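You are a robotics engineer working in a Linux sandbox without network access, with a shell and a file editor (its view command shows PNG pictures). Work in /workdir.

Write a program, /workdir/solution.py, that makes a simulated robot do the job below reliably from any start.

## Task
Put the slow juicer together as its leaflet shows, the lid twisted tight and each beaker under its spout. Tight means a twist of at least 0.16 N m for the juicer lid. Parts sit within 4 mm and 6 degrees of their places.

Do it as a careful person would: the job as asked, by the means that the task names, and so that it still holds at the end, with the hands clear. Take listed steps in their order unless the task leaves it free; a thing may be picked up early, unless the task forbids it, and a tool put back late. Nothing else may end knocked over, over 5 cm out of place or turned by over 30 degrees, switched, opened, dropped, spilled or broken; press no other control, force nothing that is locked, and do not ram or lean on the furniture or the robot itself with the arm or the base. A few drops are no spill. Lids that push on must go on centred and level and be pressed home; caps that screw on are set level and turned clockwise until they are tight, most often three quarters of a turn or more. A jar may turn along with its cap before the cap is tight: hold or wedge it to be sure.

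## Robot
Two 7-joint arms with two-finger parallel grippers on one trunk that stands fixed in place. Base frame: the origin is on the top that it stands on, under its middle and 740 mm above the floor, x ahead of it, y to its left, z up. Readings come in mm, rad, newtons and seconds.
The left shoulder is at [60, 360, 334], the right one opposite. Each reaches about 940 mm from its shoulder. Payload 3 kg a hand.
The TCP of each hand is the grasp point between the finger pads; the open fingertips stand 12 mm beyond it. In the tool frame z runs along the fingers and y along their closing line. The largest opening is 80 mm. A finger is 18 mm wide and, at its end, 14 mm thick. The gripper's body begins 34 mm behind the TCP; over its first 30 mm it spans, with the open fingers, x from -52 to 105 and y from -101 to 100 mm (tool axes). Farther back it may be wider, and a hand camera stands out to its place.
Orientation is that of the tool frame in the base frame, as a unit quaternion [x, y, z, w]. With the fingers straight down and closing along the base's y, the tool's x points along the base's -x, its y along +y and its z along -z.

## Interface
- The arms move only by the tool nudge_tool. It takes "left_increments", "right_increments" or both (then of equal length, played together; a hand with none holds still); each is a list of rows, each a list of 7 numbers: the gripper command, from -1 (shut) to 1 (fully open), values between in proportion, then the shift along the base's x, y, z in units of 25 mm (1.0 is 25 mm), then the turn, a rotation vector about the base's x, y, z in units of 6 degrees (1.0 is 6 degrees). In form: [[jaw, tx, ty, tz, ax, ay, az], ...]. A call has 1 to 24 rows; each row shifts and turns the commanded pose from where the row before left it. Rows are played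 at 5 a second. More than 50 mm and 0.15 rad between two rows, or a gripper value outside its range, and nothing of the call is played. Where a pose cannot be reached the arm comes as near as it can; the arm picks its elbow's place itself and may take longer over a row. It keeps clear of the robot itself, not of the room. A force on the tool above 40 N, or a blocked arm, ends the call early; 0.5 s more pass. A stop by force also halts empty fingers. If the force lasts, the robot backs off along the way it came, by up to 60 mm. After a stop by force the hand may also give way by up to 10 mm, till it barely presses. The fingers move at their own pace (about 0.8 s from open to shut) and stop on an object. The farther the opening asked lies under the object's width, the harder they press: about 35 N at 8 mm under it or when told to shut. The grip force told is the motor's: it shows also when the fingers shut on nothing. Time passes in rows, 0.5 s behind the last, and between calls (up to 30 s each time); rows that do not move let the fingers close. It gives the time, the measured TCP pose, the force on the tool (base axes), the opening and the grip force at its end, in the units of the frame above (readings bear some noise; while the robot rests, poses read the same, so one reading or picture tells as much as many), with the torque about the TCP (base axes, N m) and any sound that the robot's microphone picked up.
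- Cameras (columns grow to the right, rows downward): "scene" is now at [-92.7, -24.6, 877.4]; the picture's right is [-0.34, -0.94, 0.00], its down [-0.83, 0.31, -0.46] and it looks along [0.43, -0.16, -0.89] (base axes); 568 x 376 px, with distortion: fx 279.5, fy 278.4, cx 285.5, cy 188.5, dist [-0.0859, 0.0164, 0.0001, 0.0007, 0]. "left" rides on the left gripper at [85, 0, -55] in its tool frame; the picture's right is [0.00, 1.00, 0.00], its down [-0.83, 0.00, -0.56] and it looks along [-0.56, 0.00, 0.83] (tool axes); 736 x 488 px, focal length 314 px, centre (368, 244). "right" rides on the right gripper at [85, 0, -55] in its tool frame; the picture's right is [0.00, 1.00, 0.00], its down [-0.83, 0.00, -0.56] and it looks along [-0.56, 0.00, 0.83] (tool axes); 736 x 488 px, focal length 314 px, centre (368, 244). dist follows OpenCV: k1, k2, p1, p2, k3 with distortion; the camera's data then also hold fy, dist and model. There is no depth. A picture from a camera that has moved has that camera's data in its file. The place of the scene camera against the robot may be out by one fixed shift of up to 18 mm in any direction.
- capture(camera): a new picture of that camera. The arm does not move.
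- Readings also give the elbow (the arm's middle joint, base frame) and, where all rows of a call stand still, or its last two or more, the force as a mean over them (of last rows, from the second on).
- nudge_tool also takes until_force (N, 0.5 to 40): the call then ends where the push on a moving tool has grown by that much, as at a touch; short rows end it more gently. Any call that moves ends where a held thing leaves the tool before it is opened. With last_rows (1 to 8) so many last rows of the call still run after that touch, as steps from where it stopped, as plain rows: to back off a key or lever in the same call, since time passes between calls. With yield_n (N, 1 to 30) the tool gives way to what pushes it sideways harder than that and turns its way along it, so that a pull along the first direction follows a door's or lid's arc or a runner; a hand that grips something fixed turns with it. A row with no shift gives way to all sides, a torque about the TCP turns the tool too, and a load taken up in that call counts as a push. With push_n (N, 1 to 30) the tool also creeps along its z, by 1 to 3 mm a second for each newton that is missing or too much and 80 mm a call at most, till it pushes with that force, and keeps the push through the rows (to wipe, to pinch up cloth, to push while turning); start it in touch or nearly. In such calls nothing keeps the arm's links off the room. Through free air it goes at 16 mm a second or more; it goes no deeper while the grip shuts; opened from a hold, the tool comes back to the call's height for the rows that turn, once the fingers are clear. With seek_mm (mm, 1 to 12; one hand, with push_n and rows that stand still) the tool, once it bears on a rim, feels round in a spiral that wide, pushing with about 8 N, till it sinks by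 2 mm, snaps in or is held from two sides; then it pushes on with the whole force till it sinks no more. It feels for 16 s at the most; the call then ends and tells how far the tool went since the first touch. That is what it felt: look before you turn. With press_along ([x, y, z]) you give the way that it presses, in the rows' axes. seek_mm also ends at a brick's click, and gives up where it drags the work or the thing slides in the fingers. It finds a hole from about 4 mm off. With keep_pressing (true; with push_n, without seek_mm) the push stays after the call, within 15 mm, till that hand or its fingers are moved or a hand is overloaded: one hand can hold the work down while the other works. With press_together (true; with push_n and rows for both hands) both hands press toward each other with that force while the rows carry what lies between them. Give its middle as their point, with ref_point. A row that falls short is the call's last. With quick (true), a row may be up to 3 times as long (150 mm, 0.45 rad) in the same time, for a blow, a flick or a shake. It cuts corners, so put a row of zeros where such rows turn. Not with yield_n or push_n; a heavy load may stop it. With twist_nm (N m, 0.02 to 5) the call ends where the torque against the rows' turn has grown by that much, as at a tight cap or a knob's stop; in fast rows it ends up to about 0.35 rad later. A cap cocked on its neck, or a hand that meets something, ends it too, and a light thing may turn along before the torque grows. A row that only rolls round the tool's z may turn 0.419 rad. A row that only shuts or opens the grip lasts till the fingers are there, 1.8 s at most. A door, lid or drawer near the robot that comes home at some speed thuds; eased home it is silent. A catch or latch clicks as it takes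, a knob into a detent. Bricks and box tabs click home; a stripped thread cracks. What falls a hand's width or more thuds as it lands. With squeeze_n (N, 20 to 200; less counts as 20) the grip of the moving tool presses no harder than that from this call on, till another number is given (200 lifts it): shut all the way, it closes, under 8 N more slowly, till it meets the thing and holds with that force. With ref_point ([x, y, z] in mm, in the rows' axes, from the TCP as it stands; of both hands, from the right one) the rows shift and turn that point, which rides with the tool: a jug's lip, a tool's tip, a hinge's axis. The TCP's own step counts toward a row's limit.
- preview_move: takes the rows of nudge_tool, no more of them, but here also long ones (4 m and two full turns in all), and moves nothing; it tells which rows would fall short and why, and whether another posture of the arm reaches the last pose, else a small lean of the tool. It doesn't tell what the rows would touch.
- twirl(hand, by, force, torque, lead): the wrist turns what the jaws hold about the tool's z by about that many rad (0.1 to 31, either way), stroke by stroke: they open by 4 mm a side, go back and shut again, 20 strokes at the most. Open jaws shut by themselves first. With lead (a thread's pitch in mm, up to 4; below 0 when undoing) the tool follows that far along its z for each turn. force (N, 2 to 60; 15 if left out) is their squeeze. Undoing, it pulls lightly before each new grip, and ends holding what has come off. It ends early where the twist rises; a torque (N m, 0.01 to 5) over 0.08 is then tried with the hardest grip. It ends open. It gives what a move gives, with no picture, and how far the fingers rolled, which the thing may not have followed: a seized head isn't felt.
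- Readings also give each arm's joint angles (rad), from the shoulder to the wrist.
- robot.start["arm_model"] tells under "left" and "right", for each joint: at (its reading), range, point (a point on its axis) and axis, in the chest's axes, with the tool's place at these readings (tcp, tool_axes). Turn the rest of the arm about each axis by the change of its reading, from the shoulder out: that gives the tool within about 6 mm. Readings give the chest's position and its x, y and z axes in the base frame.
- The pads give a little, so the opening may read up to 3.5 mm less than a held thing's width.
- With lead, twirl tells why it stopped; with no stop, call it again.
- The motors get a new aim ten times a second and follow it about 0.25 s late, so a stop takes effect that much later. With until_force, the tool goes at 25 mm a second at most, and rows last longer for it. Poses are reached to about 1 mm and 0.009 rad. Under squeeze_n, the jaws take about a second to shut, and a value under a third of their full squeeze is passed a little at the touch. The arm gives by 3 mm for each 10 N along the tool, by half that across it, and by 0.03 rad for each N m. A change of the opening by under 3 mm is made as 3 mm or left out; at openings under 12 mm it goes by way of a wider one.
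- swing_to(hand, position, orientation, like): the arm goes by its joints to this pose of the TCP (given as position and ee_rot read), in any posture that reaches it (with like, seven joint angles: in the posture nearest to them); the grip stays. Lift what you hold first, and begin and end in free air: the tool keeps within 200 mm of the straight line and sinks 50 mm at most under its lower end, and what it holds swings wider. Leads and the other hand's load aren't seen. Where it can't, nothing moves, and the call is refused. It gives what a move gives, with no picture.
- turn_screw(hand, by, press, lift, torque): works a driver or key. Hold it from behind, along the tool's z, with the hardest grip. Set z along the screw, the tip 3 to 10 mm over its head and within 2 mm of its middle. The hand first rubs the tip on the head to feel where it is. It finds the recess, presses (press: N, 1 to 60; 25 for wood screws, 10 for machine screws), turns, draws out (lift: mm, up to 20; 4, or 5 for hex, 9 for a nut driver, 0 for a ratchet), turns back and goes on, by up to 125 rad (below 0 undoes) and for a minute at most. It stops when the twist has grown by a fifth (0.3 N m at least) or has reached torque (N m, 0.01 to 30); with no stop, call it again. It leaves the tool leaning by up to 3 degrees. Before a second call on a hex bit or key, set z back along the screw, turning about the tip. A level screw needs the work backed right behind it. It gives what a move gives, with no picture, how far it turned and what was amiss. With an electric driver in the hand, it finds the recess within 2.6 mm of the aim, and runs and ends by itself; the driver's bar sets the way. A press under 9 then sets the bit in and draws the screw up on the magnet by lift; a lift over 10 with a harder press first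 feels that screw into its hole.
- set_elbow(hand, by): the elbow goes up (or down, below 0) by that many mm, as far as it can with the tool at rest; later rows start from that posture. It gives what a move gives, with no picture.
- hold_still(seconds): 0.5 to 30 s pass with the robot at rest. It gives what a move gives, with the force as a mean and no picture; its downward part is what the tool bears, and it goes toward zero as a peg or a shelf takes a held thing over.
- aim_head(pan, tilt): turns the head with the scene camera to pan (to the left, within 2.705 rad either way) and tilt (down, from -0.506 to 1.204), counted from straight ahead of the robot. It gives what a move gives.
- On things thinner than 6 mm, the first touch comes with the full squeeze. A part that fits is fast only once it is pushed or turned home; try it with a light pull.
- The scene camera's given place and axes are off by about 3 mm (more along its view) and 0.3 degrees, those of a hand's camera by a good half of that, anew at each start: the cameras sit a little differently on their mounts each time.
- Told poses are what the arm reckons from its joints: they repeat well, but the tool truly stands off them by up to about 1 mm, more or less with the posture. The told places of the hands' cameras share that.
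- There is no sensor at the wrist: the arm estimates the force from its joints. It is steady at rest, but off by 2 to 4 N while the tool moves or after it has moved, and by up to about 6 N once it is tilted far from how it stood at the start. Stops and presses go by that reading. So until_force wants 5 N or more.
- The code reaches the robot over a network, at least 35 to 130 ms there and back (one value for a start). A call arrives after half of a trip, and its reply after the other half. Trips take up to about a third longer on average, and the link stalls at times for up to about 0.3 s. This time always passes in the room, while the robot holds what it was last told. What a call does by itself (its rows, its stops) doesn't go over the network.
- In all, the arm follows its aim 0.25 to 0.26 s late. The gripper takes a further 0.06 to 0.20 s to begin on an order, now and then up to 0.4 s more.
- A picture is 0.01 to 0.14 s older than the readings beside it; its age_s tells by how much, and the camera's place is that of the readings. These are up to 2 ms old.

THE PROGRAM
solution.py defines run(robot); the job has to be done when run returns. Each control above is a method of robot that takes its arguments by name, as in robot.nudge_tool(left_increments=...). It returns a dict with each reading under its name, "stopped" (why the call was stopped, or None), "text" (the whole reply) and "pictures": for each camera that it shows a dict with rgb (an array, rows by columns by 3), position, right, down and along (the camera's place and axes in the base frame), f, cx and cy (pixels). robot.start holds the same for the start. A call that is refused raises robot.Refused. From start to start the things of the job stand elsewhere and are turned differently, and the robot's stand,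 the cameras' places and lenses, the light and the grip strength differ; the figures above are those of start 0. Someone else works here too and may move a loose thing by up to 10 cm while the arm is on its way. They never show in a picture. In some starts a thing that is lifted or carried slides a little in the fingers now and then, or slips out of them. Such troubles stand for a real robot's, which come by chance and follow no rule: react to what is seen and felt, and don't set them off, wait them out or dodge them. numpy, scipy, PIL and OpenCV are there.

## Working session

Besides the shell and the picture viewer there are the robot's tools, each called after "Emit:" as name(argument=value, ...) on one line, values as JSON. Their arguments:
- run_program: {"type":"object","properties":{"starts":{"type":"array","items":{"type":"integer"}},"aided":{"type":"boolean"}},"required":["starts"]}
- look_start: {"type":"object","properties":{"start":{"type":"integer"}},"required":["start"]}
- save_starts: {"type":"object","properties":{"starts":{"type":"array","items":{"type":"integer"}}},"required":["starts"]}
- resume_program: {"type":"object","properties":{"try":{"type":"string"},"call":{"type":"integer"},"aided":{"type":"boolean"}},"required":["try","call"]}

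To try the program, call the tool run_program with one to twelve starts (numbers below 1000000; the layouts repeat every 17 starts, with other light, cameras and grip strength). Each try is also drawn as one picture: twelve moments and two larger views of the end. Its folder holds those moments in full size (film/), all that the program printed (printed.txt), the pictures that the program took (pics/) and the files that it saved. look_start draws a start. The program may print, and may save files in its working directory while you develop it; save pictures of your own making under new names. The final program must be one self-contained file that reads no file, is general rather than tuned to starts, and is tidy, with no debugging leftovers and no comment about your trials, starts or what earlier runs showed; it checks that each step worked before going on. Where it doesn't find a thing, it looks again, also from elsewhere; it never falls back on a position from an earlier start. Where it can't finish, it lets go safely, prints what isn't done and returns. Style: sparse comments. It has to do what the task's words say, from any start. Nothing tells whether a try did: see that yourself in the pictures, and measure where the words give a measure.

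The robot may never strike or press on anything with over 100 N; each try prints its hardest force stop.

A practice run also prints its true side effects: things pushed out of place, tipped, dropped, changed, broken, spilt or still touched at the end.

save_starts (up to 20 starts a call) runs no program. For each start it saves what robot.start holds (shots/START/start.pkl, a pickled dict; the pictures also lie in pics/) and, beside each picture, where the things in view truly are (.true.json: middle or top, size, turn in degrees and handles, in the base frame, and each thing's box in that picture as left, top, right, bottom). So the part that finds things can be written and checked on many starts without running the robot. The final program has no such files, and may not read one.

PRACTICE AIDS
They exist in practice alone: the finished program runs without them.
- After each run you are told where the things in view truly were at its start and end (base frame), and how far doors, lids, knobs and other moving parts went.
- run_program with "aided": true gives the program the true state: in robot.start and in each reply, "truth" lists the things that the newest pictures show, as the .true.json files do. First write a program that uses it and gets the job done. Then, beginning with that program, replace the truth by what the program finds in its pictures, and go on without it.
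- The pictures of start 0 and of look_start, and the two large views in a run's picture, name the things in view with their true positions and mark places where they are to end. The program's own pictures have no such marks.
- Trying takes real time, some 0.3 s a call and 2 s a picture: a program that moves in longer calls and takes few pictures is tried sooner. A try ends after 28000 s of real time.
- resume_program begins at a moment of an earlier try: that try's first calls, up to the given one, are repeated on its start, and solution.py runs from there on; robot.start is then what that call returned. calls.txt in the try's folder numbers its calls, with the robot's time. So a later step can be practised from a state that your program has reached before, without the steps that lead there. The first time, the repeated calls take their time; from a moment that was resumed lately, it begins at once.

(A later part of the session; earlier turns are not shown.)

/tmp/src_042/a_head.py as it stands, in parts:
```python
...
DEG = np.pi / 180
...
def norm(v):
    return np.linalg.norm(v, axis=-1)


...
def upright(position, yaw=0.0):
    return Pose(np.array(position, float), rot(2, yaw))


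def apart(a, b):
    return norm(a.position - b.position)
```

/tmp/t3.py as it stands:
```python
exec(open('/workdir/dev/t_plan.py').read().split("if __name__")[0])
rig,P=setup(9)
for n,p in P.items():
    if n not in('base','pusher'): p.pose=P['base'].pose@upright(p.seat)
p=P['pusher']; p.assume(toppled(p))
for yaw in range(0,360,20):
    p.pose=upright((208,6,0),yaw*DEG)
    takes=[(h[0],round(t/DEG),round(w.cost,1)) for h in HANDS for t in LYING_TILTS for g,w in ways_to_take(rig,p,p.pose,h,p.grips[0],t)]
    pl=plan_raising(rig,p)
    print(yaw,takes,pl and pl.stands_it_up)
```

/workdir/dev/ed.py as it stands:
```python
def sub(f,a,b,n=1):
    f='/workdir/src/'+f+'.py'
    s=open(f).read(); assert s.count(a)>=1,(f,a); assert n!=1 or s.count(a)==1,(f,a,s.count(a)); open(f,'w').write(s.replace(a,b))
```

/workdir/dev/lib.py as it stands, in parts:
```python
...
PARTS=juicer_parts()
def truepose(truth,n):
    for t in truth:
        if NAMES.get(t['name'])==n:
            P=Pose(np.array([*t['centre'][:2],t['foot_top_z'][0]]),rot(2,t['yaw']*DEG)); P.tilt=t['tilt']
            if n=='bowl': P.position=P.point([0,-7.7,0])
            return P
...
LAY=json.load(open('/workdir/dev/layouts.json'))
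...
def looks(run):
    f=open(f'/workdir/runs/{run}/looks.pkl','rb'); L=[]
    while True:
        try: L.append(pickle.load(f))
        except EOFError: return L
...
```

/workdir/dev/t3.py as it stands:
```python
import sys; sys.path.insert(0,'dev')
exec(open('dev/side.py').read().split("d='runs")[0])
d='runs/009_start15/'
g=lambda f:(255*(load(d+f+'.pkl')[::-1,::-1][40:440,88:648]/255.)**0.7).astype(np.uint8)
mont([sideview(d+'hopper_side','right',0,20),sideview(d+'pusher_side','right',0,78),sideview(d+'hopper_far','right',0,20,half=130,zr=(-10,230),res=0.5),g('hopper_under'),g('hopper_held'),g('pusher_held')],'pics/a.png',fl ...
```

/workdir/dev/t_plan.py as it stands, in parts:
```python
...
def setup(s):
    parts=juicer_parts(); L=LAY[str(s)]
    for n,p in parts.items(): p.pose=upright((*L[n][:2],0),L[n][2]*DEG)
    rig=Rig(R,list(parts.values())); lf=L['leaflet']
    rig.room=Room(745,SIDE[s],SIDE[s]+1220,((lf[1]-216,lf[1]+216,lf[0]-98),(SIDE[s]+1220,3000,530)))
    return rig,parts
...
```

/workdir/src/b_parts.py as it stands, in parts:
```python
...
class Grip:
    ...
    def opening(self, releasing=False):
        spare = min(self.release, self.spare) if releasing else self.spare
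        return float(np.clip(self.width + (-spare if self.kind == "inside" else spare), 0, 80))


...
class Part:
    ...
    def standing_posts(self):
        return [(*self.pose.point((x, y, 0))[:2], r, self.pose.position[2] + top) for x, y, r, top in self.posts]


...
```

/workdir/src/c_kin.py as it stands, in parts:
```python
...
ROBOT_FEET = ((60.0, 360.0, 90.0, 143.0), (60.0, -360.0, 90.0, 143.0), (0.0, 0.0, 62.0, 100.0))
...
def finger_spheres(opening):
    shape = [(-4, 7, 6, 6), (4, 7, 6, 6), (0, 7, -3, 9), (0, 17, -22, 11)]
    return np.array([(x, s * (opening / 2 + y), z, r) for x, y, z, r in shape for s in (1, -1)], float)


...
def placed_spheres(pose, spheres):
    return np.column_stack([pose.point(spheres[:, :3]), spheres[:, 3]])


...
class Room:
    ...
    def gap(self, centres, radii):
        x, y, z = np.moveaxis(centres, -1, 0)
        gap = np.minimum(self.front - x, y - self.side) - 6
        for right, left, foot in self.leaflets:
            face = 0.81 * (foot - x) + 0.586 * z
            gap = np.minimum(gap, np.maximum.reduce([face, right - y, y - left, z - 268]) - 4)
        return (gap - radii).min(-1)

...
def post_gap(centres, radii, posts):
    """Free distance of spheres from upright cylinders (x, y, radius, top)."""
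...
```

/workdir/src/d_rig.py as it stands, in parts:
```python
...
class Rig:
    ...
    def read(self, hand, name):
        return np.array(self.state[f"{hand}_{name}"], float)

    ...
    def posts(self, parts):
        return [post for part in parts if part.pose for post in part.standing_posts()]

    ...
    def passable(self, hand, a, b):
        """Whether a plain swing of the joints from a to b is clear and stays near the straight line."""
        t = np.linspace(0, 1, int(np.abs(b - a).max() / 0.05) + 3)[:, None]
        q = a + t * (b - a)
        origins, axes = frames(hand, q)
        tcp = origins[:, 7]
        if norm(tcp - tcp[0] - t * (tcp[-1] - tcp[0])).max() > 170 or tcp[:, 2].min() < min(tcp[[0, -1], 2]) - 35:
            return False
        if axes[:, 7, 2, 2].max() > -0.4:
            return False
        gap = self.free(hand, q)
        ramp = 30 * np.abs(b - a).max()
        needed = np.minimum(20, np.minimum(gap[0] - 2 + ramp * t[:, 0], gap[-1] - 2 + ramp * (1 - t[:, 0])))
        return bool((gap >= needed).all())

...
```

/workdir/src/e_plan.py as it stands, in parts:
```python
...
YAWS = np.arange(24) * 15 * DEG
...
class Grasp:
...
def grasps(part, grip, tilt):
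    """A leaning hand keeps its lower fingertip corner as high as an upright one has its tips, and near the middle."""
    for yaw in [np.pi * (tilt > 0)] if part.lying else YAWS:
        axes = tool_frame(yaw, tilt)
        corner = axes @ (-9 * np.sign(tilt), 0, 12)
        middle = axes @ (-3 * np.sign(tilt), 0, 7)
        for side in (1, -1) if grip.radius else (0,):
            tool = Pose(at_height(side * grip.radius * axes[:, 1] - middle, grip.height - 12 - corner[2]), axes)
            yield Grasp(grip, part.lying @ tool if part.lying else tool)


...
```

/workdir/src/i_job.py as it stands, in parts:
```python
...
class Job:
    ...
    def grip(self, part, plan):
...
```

```bash
cd /workdir && python - <<'E'
exec(open('/workdir/dev/ed.py').read())
sub('e_plan','''    for yaw in [np.pi * (tilt > 0)] if part.lying else YAWS:''','''    for yaw in np.pi * (tilt > 0) + np.array([0, 14, -14, 28, -28]) * DEG if part.lying else YAWS:''')
sub('e_plan','''            yield Grasp(grip, part.lying @ tool if part.lying else tool)
''','''            if not part.lying:
                yield Grasp(grip, tool)
            elif (placed_spheres(part.lying @ tool, finger_spheres(grip.opening()))[:, 2:] @ (1, -1)).min() > 3:
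                yield Grasp(grip, part.lying @ tool)
''')
sub('d_rig','''        if axes[:, 7, 2, 2].max() > -0.4:''','''        if axes[:, 7, 2, 2].max() > max(-0.4, axes[[0, -1], 7, 2, 2].max() + 0.15):''')
E
sed -i 's/takes=\[(h\[0\],round(t\/DEG),round(w.cost,1))/takes=[round(t\/DEG)/; s/print(yaw,takes,/print(yaw,len(takes),sorted(set(takes)),/' /tmp/t3.py; python /tmp/t3.py
python - <<'E'
exec(open('/workdir/dev/t_plan.py').read().split("if __name__")[0])
seen=set()
for f in sorted(glob.glob('/workdir/runs/0[2-4][0-9]_*/looks.pkl')):
    run=f.split('/')[3]; s=int(run.split('start')[1])
    if run>'043': continue
    try: L=looks(run)
    except Exception: continue
    T={}; rig,P=setup(s%17)
    for l in L:
        for n in PARTS:
            p=truepose(l.get('truth') or [],n) if 'truth' in l else None
            if p is None: continue
            held=norm(np.array(l['state'][l['hand']+'_position'])[:2]-p.position[:2])<70 and l['state'][l['hand']+'_position'][2]<230
            if n in T and abs(p.position[2])<2 and abs(T[n].position[2])<2 and 15<apart(p,T[n])<105 and (s,n) not in seen and apart(T[n],upright((*LAY[str(s%17)][n][:2],0)))<12:
                seen.add((s,n)); P[n].pose=p
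                me=np.array([(x,y,5) for x,y,r,t in P[n].standing_posts()]); rr=np.array([r for x,y,r,t in P[n].standing_posts()])
                g=post_gap(me,rr,rig.posts(o for o in P.values() if o.name!=n))
                print(run,n,'by %.0f'%apart(p,T[n]),'gap %.0f'%g,'wall %.0f'%(rig.room.gap(me,rr)+6),'feet %.0f'%post_gap(me,rr,ROBOT_FEET))
            T[n]=p; P[n].pose=p
E
```

```text
0 10 [-88] False
20 10 [-88, -70] False
40 16 [-88, -70, 88] False
60 10 [-88, -70, 88] False
80 19 [-88, -70, -52, -45, -38, 62, 88] True
100 35 [-88, -70, -52, -45, -38, 62, 88] True
120 26 [-88, -70, -52, -45, 62, 88] True
140 28 [-88, -70, -52, 88] True
160 24 [-88, -70, 88] False
180 20 [-88, -70] False
200 24 [-88, -70, 88] False
220 28 [-88, -70, -52, 88] True
240 26 [-88, -70, -52, -45, 62, 88] True
260 35 [-88, -70, -52, -45, -38, 62, 88] True
280 23 [-88, -70, -52, -45, -38, 62, 88] True
300 10 [-88, -70, 88] False
320 10 [-88, -70, 88] False
340 14 [-88, -70, 88] False
029_start10 strainer by 56 gap 76 wall 213 feet 82
029_start4 hopper by 71 gap 172 wall 121 feet 253
029_start9 juice by 95 gap 14 wall 105 feet 199
039_start15 cage by 98 gap 249 wall 337 feet 55
041_start11 pulp by 59 gap 17 wall 135 feet 157
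041_start21 seal by 16 gap 97 wall 199 feet 84
041_start23 seal by 87 gap 153 wall 375 feet 81
041_start24 cage by 97 gap 255 wall 345 feet 17
041_start26 hopper by 16 gap 1 wall 287 feet 122
041_start28 juice by 61 gap 32 wall 194 feet 169
```

```bash
cd /workdir && ./b.sh && wc -l solution.py src/*.py && cat b.sh mk.sh && ls runs | tail -5
```

```text
built
  2016 solution.py
   103 src/a_head.py
   183 src/b_parts.py
   208 src/c_kin.py
   188 src/d_rig.py
    42 src/dbg.py
   200 src/e_plan.py
   310 src/f_see.py
    93 src/g_find.py
   274 src/h_scene.py
   415 src/i_job.py
    93 src/x_lib.py
    98 src/x_mech.py
    20 src/x_probe.py
    23 src/x_survey.py
    17 src/x_t.py
    44 src/x_topple.py
  4327 total
#!/bin/bash
cd /workdir; ./mk.sh a_head dbg b_parts c_kin d_rig e_plan f_see g_find h_scene i_job "$@" && python -m pyflakes solution.py 2>/dev/null; OMP_NUM_THREADS=1 python -c "
exec(open('/workdir/solution.py').read()); P=juicer_parts(); print([(p.name,p.host) for p in P.values() if p.host!='base'] and 'built')"
#!/bin/bash
cd /workdir; cat $(for n in "$@"; do echo src/$n.py; done) > solution.py; python -c "import ast;ast.parse(open('/workdir/solution.py').read())"
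046_start5
046_start9
047_start12
047_start5
047_start9
```

```bash
cd /workdir && cat src/i_job.py
```

```text
# ---------------------------------------------------------------- the job

TOUCH = 6.0
SQUEEZE = 25.0
# How far above its seat a part may stay while held: the squashed seal, the lid till turned, the hopper on the fingertips.
PROUD = {"seal": 9.0, "lid": 5.5, "hopper": 9.0}
AUGER_WINDOW = 9.5 * DEG
THREAD_DEPTH, THREAD_TURN = 3.3, np.pi
TIGHT = 0.25


class Job:
    def __init__(self, robot):
        self.parts = juicer_parts()
        self.base = self.parts["base"]
        self.rig = Rig(robot, list(self.parts.values()))
        self.scene = Scene(self.rig, self.parts)
        self.as_picked = None
        self.lid = "off"

    def seat_of(self, part):
        """Where a part belongs, about centred on its host."""
        host = self.parts[part.host]
        off = (self.scene.fitted[host].position - host.seat) * (0.7, 0.7, 0)
        return self.base.pose @ upright(part.seat + off)

    def held_pose(self, part):
        hand, grasp = self.scene.carried[part]
        return self.rig.pose(hand) @ grasp.tool.inverse

    def close(self, hand, grip):
        """Takes hold. Returns whether the fingers meet the part."""
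        if grip.kind == "soft":
            self.rig.set_jaws(hand, grip.width - 8)
            debug("closed", grip.kind, grip.width, self.rig.read(hand, "opening"), self.rig.read(hand, "grasp_force"))
            return self.rig.read(hand, "grasp_force") > 0.5
        opening = self.rig.set_jaws(hand, grip.width + 9 if grip.kind == "inside" else 0, SQUEEZE if grip.kind == "across" else 200)
        debug("closed", grip.kind, grip.width, opening)
        return grip.fits(opening)

    def check_place(self, part, planned, hand):
        """Looks whether a part still stands where its grip was planned, and returns the view."""
        scene = self.scene
        view = scene.look(hand)
        if agreement([view], part, part.pose, others=scene.around(part))[1] > 0.25 and not scene.spot(part, view):
            raise Lost("it is not where it was seen")
        if apart(part.pose, planned) > 10 or abs(wrap(part.pose.yaw - planned.yaw)) > 12 * DEG:
            raise Trouble("it has been moved")
        return view

    def rise(self, way):
        if self.rig.glide(way.hand, way.tool.raised(UPRIGHT_STRETCH), step=10):
            self.rig.glide(way.hand, way.tool.raised(UPRIGHT_STRETCH), step=10)
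        self.rig.glide(way.hand, Pose(way.tool.position + way.offset, way.tool.axes), step=25)

    def grip(self, part, plan):
        rig, scene, way, grasp = self.rig, self.scene, plan.take, plan.grasp
        hand, planned = way.hand, part.pose
        rig.park(other_hand(hand))
        rig.set_jaws(hand, grasp.grip.opening())
        if not rig.enter(way):
            raise Trouble("the arm found no way to it")
        neighbours = [(other.name, other.pose) for other in scene.around(part)]
        scene.review(self.check_place(part, planned, hand), [part])
        if any(apart(self.parts[name].pose, pose) > 10 for name, pose in neighbours):
            raise Trouble("something near it has been moved")
        try:
            for height in (UPRIGHT_STRETCH, 0):
                for _ in range(2):
                    way.tool = part.pose @ grasp.tool
                    stopped = rig.glide(hand, way.tool.raised(height), step=8, until_force=TOUCH)
                    if not stopped or apart(rig.pose(hand), way.tool.raised(height)) < 2:
                        break
                    debug("stopped on the way down", rig.pose(hand).position - way.tool.position)
                    self.check_place(part, planned, hand)
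                if apart(rig.pose(hand), way.tool.raised(height)) > 3:
                    rig.failed.append(way)
                    raise Lost("the hand was stopped on its way down")
                if height:
                    self.check_place(part, planned, hand)
            if not scene.stands(part, scene.look(hand)):
                self.check_place(part, planned, hand)
            if not self.close(hand, grasp.grip):
                rig.set_jaws(hand, grasp.grip.opening())
                rig.failed.append(way)
                raise Lost("the fingers did not get hold of it")
        except Trouble:
            if rig.pose(hand).position[2] < way.tool.position[2] + UPRIGHT_STRETCH + 5:
                self.rise(way)
            raise
        self.as_picked = grasp
        scene.carried[part] = hand, Grasp(grasp.grip, part.pose.inverse @ rig.pose(hand))
        rig.load[hand] = placed_spheres(rig.pose(hand).inverse @ part.pose, part_spheres(part))
        part.pose = None

    def check_hold(self, part):
        """Looks at a carried part, and returns the view."""
        hand, grasp = self.scene.carried[part]
        view = self.scene.look(hand)
        felt = grasp.grip.fits(self.rig.read(hand, "opening"))
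        held = self.scene.see_hold(part, view) if grasp.grip.kind == "soft" else felt
        if not held:
            debug("SLIP", part.name, self.rig.read(hand, "opening"), self.rig.read(hand, "grasp_force"), self.held_pose(part).position, truly(part))
            self.put_out_of_hand(part, upright(at_height(self.held_pose(part).position, 0)))
            raise Lost("it slipped out of the fingers")
        if grasp.grip.kind != "soft":
            self.scene.see_hold(part, view)
        return view

    def put_out_of_hand(self, part, pose):
        hand, _ = self.scene.carried.pop(part)
        self.rig.load[hand] = NOTHING
        part.pose = pose

    def regard_upright(self, part):
        """Goes back to the own frame of a part that was taken lying, so that it is put down on its foot."""
        hand, grasp = self.scene.carried[part]
        self.scene.carried[part] = hand, Grasp(grasp.grip, part.lying.inverse @ grasp.tool)
        self.as_picked = Grasp(grasp.grip, part.lying.inverse @ self.as_picked.tool)
        part.assume(self.scene.shapes[part][0])

    def bring(self, part, pose, **options):
        hand, grasp = self.scene.carried[part]
        return self.rig.glide(hand, pose @ grasp.tool, **options)

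    def centre(self, part, pose):
        """Takes out what is left of the tool's level error."""
        hand, _ = self.scene.carried[part]
        for _ in range(2):
            error = (pose.position - self.held_pose(part).position) * (1, 1, 0)
            if 0.25 < norm(error) < 4:
                self.rig.glide(hand, Pose(self.rig.aim[hand].position + error, self.rig.aim[hand].axes), until_force=TOUCH)

    def lower(self, part, pose):
        """Lowers a part till it bears. Returns how far it then stands above the pose."""
        hand, _ = self.scene.carried[part]
        stopped = self.rig.lift(hand, pose.position[2] - 3 - self.held_pose(part).position[2], step=4, until_force=TOUCH)
        debug("lowered", part.name, self.held_pose(part).position - pose.position, self.rig.read(hand, "force"), bool(stopped))
        return self.held_pose(part).position[2] - pose.position[2]

    def let_go(self, part, rise):
        hand, grasp = self.scene.carried[part]
        pose = self.held_pose(part)
        self.rig.lift(hand, 0.7)
        self.rig.set_jaws(hand, grasp.grip.opening(releasing=True))
        self.put_out_of_hand(part, upright(pose.position, pose.yaw * bool(part.period)))
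        self.rig.lift(hand, rise, step=15)

    def put_back(self, part, way):
        self.rig.glide(way.hand, way.tool.raised(UPRIGHT_STRETCH), step=25)
        self.rig.glide(way.hand, way.tool, step=4, until_force=TOUCH)
        self.let_go(part, 0)
        self.rise(way)

    def set_aside(self, part, spots=()):
        """Puts a carried part down on one of the spots, or else on any open one."""
        rig, scene = self.rig, self.scene
        for spot in [*spots, *map(Pose, open_spots(rig, part)[:8])]:
            hand, grasp = scene.carried[part]
            ways = ways_to_table(rig, hand, grasp, spot) or ways_to_table(rig, hand, self.as_picked, spot)
            way = next((way for _, way in ways[:2] if rig.enter(way)), None)
            if not way:
                continue
            scene.review(self.check_hold(part), [])
            if post_gap(spot.position[None], np.array([part.radius]), rig.posts(rig.parts)) < 8:
                continue
            if not rig.glide(hand, way.tool.raised(25), step=8, until_force=TOUCH):
                rig.glide(hand, way.tool.raised(-3), step=4, until_force=TOUCH)
            height = rig.pose(hand).position[2] - way.tool.position[2]
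            debug("put down", part.name, height)
            if height < 22:
                self.let_go(part, CARRY_HEIGHT - height)
                part.pose = upright(at_height(part.pose.position, 0), part.pose.yaw)
                return
            rig.lift(hand, CARRY_HEIGHT - height, step=20)
        raise Trouble("there is no place to put it down")

    def hover(self, part):
        """Brings a carried part centred over its seat. Returns its pose in the seat, and the height of the way's top."""
        rig, scene = self.rig, self.scene
        hand, _ = scene.carried[part]
        confirmed = False
        for _ in range(4):
            seat = self.seat_of(part)
            ways = ways_to_seat(rig, part, hand, scene.carried[part][1], seat, list(scene.fitted))[:3]
            pose, way = next((pair for pair in ways if rig.enter(pair[1])), (None, None))
            if not way:
                raise Trouble("the arm found no way to its seat")
            turn, top = seat.inverse @ pose, way.offset[2]
            tops = [post[3] for post in rig.posts(scene.fitted) if norm(post[:2] - seat.position[:2]) < post[2] + part.posts[0][2]]
            for height in (top, min(max(tops) - seat.position[2] + 14, top)):
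                if height < top - 1:
                    self.bring(part, pose.raised(height), step=8, until_force=TOUCH)
                if not (scene.base_stays(self.check_hold(part)) or confirmed):
                    break
                pose = self.seat_of(part) @ turn
            else:
                self.bring(part, pose.raised(height), step=4, until_force=TOUCH)
                self.centre(part, pose)
                return pose, top
            rig.lift(hand, seat.position[2] + top - self.held_pose(part).position[2], step=20)
            confirmed = scene.follow_base(hand)
        raise Trouble("the base does not stay where it is seen")

    def insert(self, part, pose):
        """Lowers a part into its seat, feeling round the aim if it bears too early. Returns whether it is down."""
        hand, grasp = self.scene.carried[part]
        changes = [upright((0, 0, 0), angle * DEG) for angle in (2.5, -2.5) if part.name == "bowl"]
        if grasp.grip.kind != "soft":
            changes += [upright(1.5 * rot(2, angle * DEG)[0]) for angle in (0, 180, 90, 270)]
        for change in changes:
            if self.lower(part, pose) < PROUD.get(part.name, 2.5):
                return True
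            self.rig.lift(hand, 4)
            aim = (pose @ change).raised(self.held_pose(part).position[2] - pose.position[2])
            self.bring(part, aim, until_force=TOUCH)
            self.centre(part, aim)
        return self.lower(part, pose) < PROUD.get(part.name, 2.5)

    def mesh_auger(self, part, pose):
        """Tries turns till the auger drops over the shaft, then centres it in its play. Returns whether it is down."""
        hand, _ = self.scene.carried[part]

        def drops(angle):
            turned = pose @ upright((0, 0, 0), -angle)
            self.rig.lift(hand, pose.position[2] + 18 - self.held_pose(part).position[2], step=8)
            self.bring(part, turned.raised(18))
            self.centre(part, turned)
            return self.lower(part, turned) < 4

        self.bring(part, pose.raised(18), step=8, until_force=TOUCH)
        angles = np.array([10, 25, 40, 55, 70]) * DEG
        results = [drops(angles[0])]
        for angle in angles[1:]:
            results.append(drops(angle))
            if results[-1] != results[0]:
                break
        else:
            return results[0]
        low, high = angle - 15 * DEG, angle
        for _ in range(2):
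            middle = (low + high) / 2
            low, high = (middle, high) if drops(middle) == results[0] else (low, middle)
        return drops((low + high) / 2 + (-AUGER_WINDOW if results[0] else AUGER_WINDOW))

    def roll(self, hand, angle, **options):
        tool = self.rig.aim[hand]
        self.rig.glide(hand, Pose(tool.position, rot(2, angle) @ tool.axes), **options)

    def tighten(self, part):
        """Turns the lid clockwise under a light push till its twist has risen; one that stays high is turned back."""
        rig = self.rig
        hand, grasp = self.scene.carried[part]
        down = max(self.seat_of(part).position[2], self.held_pose(part).position[2] - THREAD_DEPTH)
        turned, rolled, firm = 0.0, 0.0, False
        free, twists = [rig.read(hand, "torque")[2]], []
        self.lid = "on the thread"
        while not firm and turned < 3 * THREAD_TURN:
            step = (20 if turned < 0.75 * THREAD_TURN else 8) * DEG
            posts = rig.posts(other for other in rig.parts if other not in self.scene.fitted)
            if roll_room(rig, hand, rig.joints(hand)[None], posts)[0] < step:
                rig.lift(hand, 1)
                rig.set_jaws(hand, grasp.grip.opening(releasing=True))
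                self.roll(hand, min(rolled, 2.0), turn_step=0.3)
                rig.lift(hand, -1)
                rolled = max(rolled - 2.0, 0)
                if not self.close(hand, grasp.grip):
                    return
            self.roll(hand, -step, turn_step=0.07, push_n=5, press_along=[0, 0, -1])
            turned, rolled = turned + step, rolled + step
            twists.append(rig.read(hand, "torque")[2])
            height = self.held_pose(part).position[2] - down
            if height > 1:
                free.append(twists[-1])
            firm = turned > 1.08 * THREAD_TURN and np.mean(twists[-3:]) - np.median(free) > TIGHT
            debug("twist", turned / DEG, twists[-1], height, rig.read(hand, "force"), rig.pose(hand).position)
        if firm and height < 1.5:
            self.lid = "tight"
        else:
            self.roll(hand, rolled, turn_step=0.1, push_n=2, press_along=[0, 0, -1])
            self.lid = "off"

    def seat(self, part):
        """Brings a carried part into its seat. Returns how far the hand has to rise from there."""
        hand, _ = self.scene.carried[part]
        for _ in range(3):
            pose, top = self.hover(part)
            if self.mesh_auger(part, pose) if part.name == "auger" else self.insert(part, pose):
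                return top
            self.rig.lift(hand, pose.position[2] + top - self.held_pose(part).position[2], step=10)
        raise Trouble("it does not go into its seat")

    def judge(self, part, view, tolerance, least=0.33):
        """Measures a part on the juicer and counts it as fitted if it sits right. Returns whether it shows there."""
        seat = self.seat_of(part)
        seen = self.scene.see_on_juicer(part, seat, view, least)
        if seen:
            part.pose, place = levelled(part, seen), self.base.pose.inverse @ seen
            turn = wrap(place.yaw, part.period) if part.period else 0
            debug("PLACE", part.name, place.position - part.seat, place.lean / DEG, turn / DEG, self.lid, truly(part))
            sits = apart(seen, seat) < tolerance and max(place.lean, abs(turn)) < 1.4 * tolerance * DEG
            if sits and (part.name != "lid" or self.lid == "tight"):
                self.scene.fitted[part] = place
        return seen is not None

    def finish(self, part, rise, tolerance):
        """Tightens the lid, lets go of a seated part and checks it."""
        hand, _ = self.scene.carried[part]
        if part.name == "lid":
            self.tighten(part)
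        self.let_go(part, min(rise, 70))
        view = self.scene.look(hand)
        self.rig.lift(hand, max(rise - 70, 0))
        if not self.scene.base_stays(view):
            self.scene.follow_base(hand)
        if not self.judge(part, view, tolerance):
            raise Lost("it is not seen in its seat")
        if part not in self.scene.fitted:
            raise Trouble("it does not sit right")

    def recover(self, part, tolerance):
        """Looks for a part in its seat, if it was last known near there, and else on the table."""
        seat = self.seat_of(part)
        if not part.lying and norm((part.pose.position - seat.position)[:2]) < 80:
            for view in islice(self.scene.looks_round(seat.point(part.height * UP), 230), 2):
                if self.judge(part, view, tolerance, least=0.44):
                    return
        self.scene.find(part, part.pose.position)

    def move(self, part, tolerance):
        """Takes a part to its seat, or to a spot from which it can be brought there."""
        rig, seat = self.rig, self.seat_of(part)
        plan = plan_raising(rig, part) if part.lying else plan_move(rig, part, seat, list(self.scene.fitted))
        if not plan:
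            raise Lost("no grip on it is clear")
        debug("PLAN", part.name, plan.take.hand, part.grips.index(plan.grasp.grip), np.arcsin(plan.grasp.tool.axes[2, 0]) / DEG, plan.take.cost, plan.take.offset, plan.spot and plan.spot.position, rig.state["time"])
        self.grip(part, plan)
        if part.name == "lid" and self.lid != "off":
            return self.finish(part, plan.take.offset[2], tolerance)
        self.rise(plan.take)
        self.check_hold(part)
        if plan.grasp.grip.kind == "knob" and apart(self.scene.carried[part][1].tool, plan.grasp.tool) > 4.5:
            self.put_back(part, plan.take)
            raise Lost("it slid in the fingers")
        if plan.stands_it_up:
            self.regard_upright(part)
        if plan.spot:
            return self.set_aside(part, [plan.spot])
        self.finish(part, self.seat(part), tolerance)

    def install(self, part):
        lost = False
        for attempt in range(12):
            tolerance = 2.8 if attempt < 5 else 4.0
            try:
                if part in self.scene.carried:
                    self.check_hold(part)
                    self.set_aside(part)
                elif lost:
                    self.recover(part, tolerance)
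                else:
                    self.move(part, tolerance)
                lost = False
            except (Trouble, self.rig.robot.Refused) as trouble:
                print(f"{part.name}: {trouble}")
                debug("TROUBLE", part.name, trouble)
                lost = isinstance(trouble, Lost)
                for hand in HANDS:
                    self.rig.rise_clear(hand)
            if part in self.scene.fitted:
                return
        raise Failure(f"the {part.name} could not be put in its place")

    def inspect(self):
        """The parts on the outside that no longer show in their seats."""
        scene = self.scene
        doubtful = [self.parts[name] for name in ("pulp", "strainer", "lid", "hopper", "pusher")]
        for view in islice(scene.looks_round(self.base.pose.point(170 * UP), 330), 4):
            doubtful = [part for part in doubtful if not scene.stands(part, view, blind=False)]
            debug("inspect", [part.name for part in doubtful])
            if not doubtful:
                break
        return doubtful

    def withdraw(self):
        """Puts down whatever is still held, and takes both arms to their rest."""
        for part in list(self.scene.carried):
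            with suppress(Trouble):
                self.set_aside(part)
            if part in self.scene.carried:
                self.lower(part, Pose(np.zeros(3)))
                self.let_go(part, CARRY_HEIGHT)
        for hand in HANDS:
            with suppress(Trouble):
                self.rig.rise_clear(hand)
                self.rig.park(hand)

    def run(self):
        doubtful = []
        try:
            self.scene.survey()
            for part in list(self.parts.values())[1:]:
                self.install(part)
            doubtful = self.inspect()
        except (Trouble, Failure) as trouble:
            print(f"stopped: {trouble}")
        self.withdraw()
        missing = [part.name for part in self.parts.values() if part not in self.scene.fitted or part in doubtful]
        print("not in place: " + ", ".join(missing) if missing else "the juicer is assembled")


def run(robot):
    Job(robot).run()
```

```bash
cd /workdir && cat src/a_head.py src/dbg.py src/b_parts.py
```

```text
"""Assembles the slow juicer in the order of its leaflet. Lengths are in mm, angles in rad."""
from contextlib import suppress
from dataclasses import dataclass, field, replace
from itertools import islice

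import cv2
import numpy as np
from scipy import ndimage, optimize
from scipy.spatial.transform import Rotation

DEG = np.pi / 180
UP = np.array([0.0, 0.0, 1.0])
HANDS = ("left", "right")


class Trouble(Exception):
    """A step did not work out."""


class Lost(Trouble):
    """A part has to be looked for anew."""


class Failure(Exception):
    """The job cannot go on."""


def other_hand(hand):
    return HANDS[1 - HANDS.index(hand)]


def rot(axis, angle):
    angle = np.asarray(angle, float)
    i, j = (axis + 1) % 3, (axis + 2) % 3
    m = np.zeros(angle.shape + (3, 3))
    m[..., axis, axis] = 1
    m[..., i, i] = m[..., j, j] = np.cos(angle)
    m[..., j, i] = np.sin(angle)
    m[..., i, j] = -np.sin(angle)
    return m


def turn_of(vector):
    return Rotation.from_rotvec(vector).as_matrix()


def vector_of(turn):
    return Rotation.from_matrix(turn).as_rotvec()


def wrap(angle, period=2 * np.pi):
    return (angle + period / 2) % period - period / 2


def norm(v):
    return np.linalg.norm(v, axis=-1)


def at_height(xy, z):
    return np.array([xy[0], xy[1], z], float)


def tool_frame(yaw, tilt=0.0):
    """Fingers down, the camera looking toward yaw; a positive tilt raises the camera."""
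    return rot(2, yaw) @ np.diag([-1.0, 1.0, -1.0]) @ rot(1, tilt)


@dataclass
class Pose:
    position: np.ndarray
    axes: np.ndarray = field(default_factory=lambda: np.eye(3))

    @property
    def yaw(self):
        return np.arctan2(self.axes[1, 0] - self.axes[0, 1], self.axes[0, 0] + self.axes[1, 1])

    @property
    def lean(self):
        return np.arccos(min(self.axes[2, 2], 1.0))

    @property
    def inverse(self):
        return Pose(-self.position @ self.axes, self.axes.T)

    def __matmul__(self, other):
        return Pose(self.point(other.position), self.axes @ other.axes)

    def point(self, local):
        return self.position + np.asarray(local, float) @ self.axes.T

    def local(self, point):
        return (point - self.position) @ self.axes

    def raised(self, by):
        return Pose(self.position + by * UP, self.axes)


def upright(position, yaw=0.0):
    return Pose(np.array(position, float), rot(2, yaw))


def apart(a, b):
    return norm(a.position - b.position)


import pickle
np.set_printoptions(precision=1, suppress=True, linewidth=200)
NAMES={'juice beaker':'juice','pulp beaker':'pulp','foam strainer':'strainer','juicing bowl':'bowl','shaft seal':'seal','wiper cage':'cage','sieve cone':'sieve','auger':'auger','juicer lid':'lid','hopper':'hopper','pusher':'pusher','juicer base':'base','juicer leaflet':'leaflet'}
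TRUE = {}
PICS = []


def debug(*a):
    with open("debug.txt", "a") as f:
        print(*[round(float(v), 2) if isinstance(v, float) else v for v in a], file=f)


def note_picture(reply, rig, hand):
    PICS.append(1)
    for t in reply.get('truth') or []:
        if t['name'] in NAMES:
            P = upright([*t['centre'][:2], t['centre'][2] - t['size'][2] / 2], t['yaw'] * DEG); P.tilt = t['tilt']
            if 'bowl' in t['name']: P.position = P.point([0, -7.7, 0])
            TRUE[NAMES[t['name']]] = P
    with open('looks.pkl', 'ab') as f:
        pickle.dump({'hand': hand, 'state': {k: v for k, v in rig.state.items() if k.startswith(HANDS)}, 'time': rig.state['time'], 'truth': reply.get('truth')}, f)


def note(tag, part, pose, *more):
    T = TRUE.get(part.name); e = []
    if T and pose:
        e = ['err', pose.position - T.position] + (['yaw', wrap(pose.yaw - T.yaw, part.period) / DEG] if part.period else []) + (['tilt', T.tilt] if T.tilt else [])
    elif pose: e = [pose.position]
    debug(' ', len(PICS), tag, part.name, *e, *(['lean', pose.lean / DEG] if pose and pose.lean > .005 else []), *more)


def truly(part):
    if part.name in TRUE and 'base' in TRUE:
        P = TRUE['base'].inverse @ TRUE[part.name]
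        return 'truly', P.position - part.seat, round(float(P.yaw / DEG), 1)


def debug_stop(control, arguments, reply):
    if reply.get("stopped") and "as much as was as" not in reply["stopped"]:
        debug("STOP", control, {k: v for k, v in arguments.items() if "incr" not in k}, [v[0] for k, v in arguments.items() if "incr" in k], reply["stopped"][:200], reply["time"])


# ---------------------------------------------------------------- the parts
# A part's frame lies at its foot, on its axis. In the base's frame the juice beaker is at +x, the fork at +y.

@dataclass(eq=False)
class Body:
    """A solid of revolution, given by the corners (radius, height) of its section."""
    section: tuple
    opaque: bool = True
    origin: tuple = (0, 0, 0)
    axes: np.ndarray = field(default_factory=lambda: np.eye(3))

    @property
    def centred(self):
        return norm(self.origin[:2]) < 5 and self.axes[2, 2] > 0.9


@dataclass
class Grip:
    kind: str                   # "across" the part or its wall, "inside" it, "soft" across it, or on a solid "knob"
    height: float               # of the TCP
    width: float                # the opening that holds it
    spare: float                # change of the opening for going round it
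    tilts: tuple = (0,)         # leans of the hand, in degrees
    radius: float = 0.0         # of the wall, for a grip on the wall
    release: float = 10.0       # change of the opening for letting go

    def fits(self, opening):
        return abs(opening - self.width) < min(4.0, self.width * 0.6)

    def opening(self, releasing=False):
        spare = min(self.release, self.spare) if releasing else self.spare
        return float(np.clip(self.width + (-spare if self.kind == "inside" else spare), 0, 80))


@dataclass(eq=False)
class Part:
    name: str
    bodies: tuple
    posts: tuple                # upright cylinders (x, y, radius, top) that cover it
    patch: tuple                # a ring (colour, radius, height) that shows from above
    seat: tuple = (0, 0, 0)     # its place in the base's frame
    grips: tuple = ()           # the first is for seating it; the others only fetch it from a tight spot
    lines: tuple = ()           # straight edges
    host: str = "base"          # the part that centres it
    marks: tuple = ()           # (colour, point, point): strips that tell its turn
    period: float = 0.0         # turn after which it looks the same; 0 for a round part
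    resting: tuple = ()         # if it topples: its lean in degrees and the height of its foot's middle
    lying: Pose = None          # while it lies: how its own frame sits in the level one that the pose gives
    pose: Pose = None           # where it stands, if that is known

    @property
    def radius(self):
        return max(np.hypot(x, y) + r for x, y, r, _ in self.posts)

    @property
    def height(self):
        return max(top for *_, top in self.posts)

    def assume(self, shape):
        self.bodies, self.posts, self.period, self.lying = shape.bodies, shape.posts, shape.period, shape.lying

    def standing_posts(self):
        return [(*self.pose.point((x, y, 0))[:2], r, self.pose.position[2] + top) for x, y, r, top in self.posts]


def hoop(inner, outer, low, high):
    return Body(((inner, low), (outer, low), (outer, high), (inner, high), (inner, low)))


def mirrored(line):
    return tuple(np.array(line, float) * (x, y, 1) for x in (1, -1) for y in (1, -1))


def juicer_parts():
    """The base, then the parts in the order of the leaflet."""
    some, wide = (0, 15, -15), (0, 15, -15, 30, -30, 45, -45)
    return {part.name: part for part in (
        Part("base",
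             (Body(((65.8, 7), (66, 69.5), (59.6, 99.8), (14.6, 99.5), (14.2, 114), (0, 114))),),
             ((0, 0, 67, 100), (0, 0, 16, 134), (0, 69, 13, 123), (95, 0, 52, 10), (-95, 0, 52, 10)),
             ("red", 40, 100),
             lines=mirrored(((25, 77.1, 7), (112, 56.6, 7))) + mirrored(((141.5, 0, 7), (141.5, 22, 7))),
             marks=tuple(("black", *line) for x in (1, -1)
                         for line in (((8 * x, 70, 104), (8 * x, 70, 119)), ((95 * x, 0, 7), (135 * x, 0, 7)))),
             period=2 * np.pi),
        Part("juice",
             (Body(((27.2, 1), (29.8, 76.3), (26.8, 76.3), (24.3, 4.4)), False),),
             ((0, 0, 30, 76),), ("glass", 14, 4), (102, 0, 7),
             (Grip("across", 62, 58.5, 21, wide), Grip("across", 72, 3, 20, wide, 28.2)), resting=(88, 27.2)),
        Part("pulp",
             (Body(((0, 1), (27.1, 1.5), (29.7, 80.3), (26.7, 80.3), (24.6, 4), (0, 4))),),
             ((0, 0, 30, 80),), ("black", 18, 80.3), (-102, 0, 7),
             (Grip("across", 66, 58.5, 21, wide), Grip("across", 76, 3, 20, wide, 28.2)), resting=(88, 27.1)),
        Part("strainer",
             (Body(((20, 1), (23, 16), (29.7, 16.6), (29.7, 24), (22.1, 24), (22.5, 16))),),
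             ((0, 0, 30, 24),), ("orange", 26, 24), (102, 0, 67),
             (Grip("across", 28, 58.8, 21, some), Grip("across", 26, 7.6, 14, wide, 26)), host="juice"),
        Part("bowl",
             (Body(((16.4, 1), (57.6, 0.6), (57.6, 50), (54.7, 50.2), (55, 4), (16.5, 4)), False),
              Body(((10, 58), (10, 96)), True, (0, 0, 13), rot(1, -np.pi / 2)),
              Body(((7, 58), (7, 96)), True, (0, 0, 13), rot(1, np.pi / 2))),
             ((0, 0, 59, 50), (0, 67, 9, 30), (81, 0, 20, 26), (-81, 0, 20, 26)),
             ("grey", 35, 4), (0, 0, 100), (Grip("across", 41, 3.2, 24, some, 56.2), Grip("across", 44, 3.2, 24, wide, 56.2)),
             lines=tuple(line for x in (4, -4) for line in (((x, 58, 29.7), (x, 73, 29.7)), ((x, 73, 1), (x, 73, 29.7)))),
             marks=(("black", (-72, 0, 13), (-96, 0, 13)), ("orange", (0, 64, 25), (0, 73, 25))), period=2 * np.pi),
        Part("seal",
             (hoop(16.8, 24.7, 0.4, 9),),
             ((0, 0, 25, 9),), ("orange", 21, 9), (0, 0, 104),
             (Grip("soft", 13.5, 49.4, 19, release=6), Grip("across", 14, 7, 10, wide, 20.7))),
        Part("cage",
             (hoop(48.4, 52.1, 46.6, 58), hoop(48.6, 52, 0.2, 8)),
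             ((0, 0, 53, 58),), ("grey", 50.2, 58), (0, 0, 104),
             (Grip("inside", 58, 70.5, 22, some), Grip("across", 58, 3.7, 22, wide, 50.2)),
             lines=mirrored(((5, 50, 10), (5, 50, 45))) + mirrored(((50, 5, 10), (50, 5, 45))),
             marks=(("orange", (0, 50, 12), (0, 50, 42)), ("orange", (0, -50, 12), (0, -50, 42))), period=np.pi, host="bowl"),
        Part("sieve",
             (Body(((26.5, 0.5), (31.7, 0.5), (31.3, 10.5), (43, 60), (45.1, 60.5), (45.2, 69.8), (41, 70), (40.9, 60.2),
                    (27.5, 10.3), (26.5, 0.5))),),
             ((0, 0, 46, 70),), ("black", 43, 70), (0, 0, 104),
             (Grip("inside", 69, 53.5, 22, some), Grip("across", 71, 4.2, 22, wide, 43.1)), host="seal"),
        Part("auger",
             (Body(((0, 0), (19.7, 0), (20.9, 52.1), (11.8, 60.1), (11.9, 74.1), (0, 74))),),
             ((0, 0, 28, 60), (0, 0, 13, 74)), ("brown", 7, 74), (0, 0, 114),
             (Grip("knob", 73, 23.4, 28), Grip("knob", 73, 23.4, 28, wide)), resting=(83, 21.5)),
        Part("lid",
             (Body(((0, 0), (61.4, 0.5), (61.7, 13.9), (56, 14), (58.7, 52.4), (19, 52.4), (19, 50.7))),
              Body(((21.9, 53), (21.9, 91.7), (18.9, 92.2), (18.9, 53)), False)),
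             ((0, 0, 62, 53), (0, 0, 22, 92)), ("grey", 42, 52.4), (0, 0, 140),
             (Grip("across", 77, 42.6, 28), Grip("across", 77, 42.6, 28, wide)), host="bowl"),
        Part("hopper",
             (Body(((22.9, 0.4), (26, 0.4), (26, 16), (41.7, 36), (38.7, 36.4), (25.3, 19.1), (19, 18.5), (19.4, 16.5),
                    (22.9, 16), (22.9, 0.4))),),
             ((0, 0, 42, 36),), ("black", 39, 35), (0, 0, 216),
             (Grip("inside", 22, 8.8, 9, some), Grip("inside", 22, 8.8, 9, (30, -30))), host="lid"),
        Part("pusher",
             (Body(((0, 0), (17.1, 1.6), (17.2, 46), (22.9, 46.3), (22.9, 49.4), (11.7, 51.9), (11.7, 69), (15.6, 70),
                    (15.6, 80.9), (0, 82))),),
             ((0, 0, 23, 52), (0, 0, 16, 82)), ("red", 8, 82), (0, 0, 190),
             (Grip("knob", 78, 29.2, 28, wide),), host="lid", resting=(82.6, 16.8)))}


def squashed(part, direction, share):
    """A soft part as it looks between the fingers."""
    axes = np.eye(3) - (1 - share) * np.outer(direction, direction)
    return replace(part, bodies=tuple(replace(body, axes=axes) for body in part.bodies))


def toppled(part):
    """A part on its side, its top toward +x."""
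    lean, height = part.resting
    axes = rot(1, lean * DEG)
    lying = Pose(at_height(-part.height / 2 * axes[:, 2], height), axes)
    middles = lying.point(np.outer((0.25, 0.5, 0.75), part.height * UP))
    return replace(part, bodies=tuple(replace(body, origin=lying.position, axes=axes) for body in part.bodies),
                   posts=tuple((x, 0, part.radius + 2, z + part.radius) for x, _, z in middles), period=2 * np.pi, lying=lying)


def opaque(part):
    return replace(part, bodies=tuple(replace(body, opaque=True) for body in part.bodies))


def bulk(part):
    """A part as the full cylinders that cover it."""
    return replace(part, bodies=tuple(Body(((0, 0), (r, 0), (r, top), (0, top)), True, (x, y, 0))
                                      for x, y, r, top in part.posts))


def joined(base, fitted):
    """The base and what is fitted to it (poses in its frame) as one part."""
    bodies, patch = [], base.patch
    for part, pose in fitted.items():
        for body in part.bodies:
            origin = pose.point(body.origin)
            if body.axes[2, 2] > 0.9:
                bodies.append(Body(tuple((r, h + origin[2]) for r, h in body.section), body.opaque, origin * (1, 1, 0)))
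            else:
                bodies.append(Body(body.section, body.opaque, origin, pose.axes @ body.axes))
        colour, radius, height = part.patch
        if not any(part.seat[:2]) and radius > 30:
            patch = colour, radius, height + part.seat[2]
    return replace(base, bodies=tuple(bodies), patch=patch, posts=base.posts + ((0, 0, 1, patch[2]),))
```

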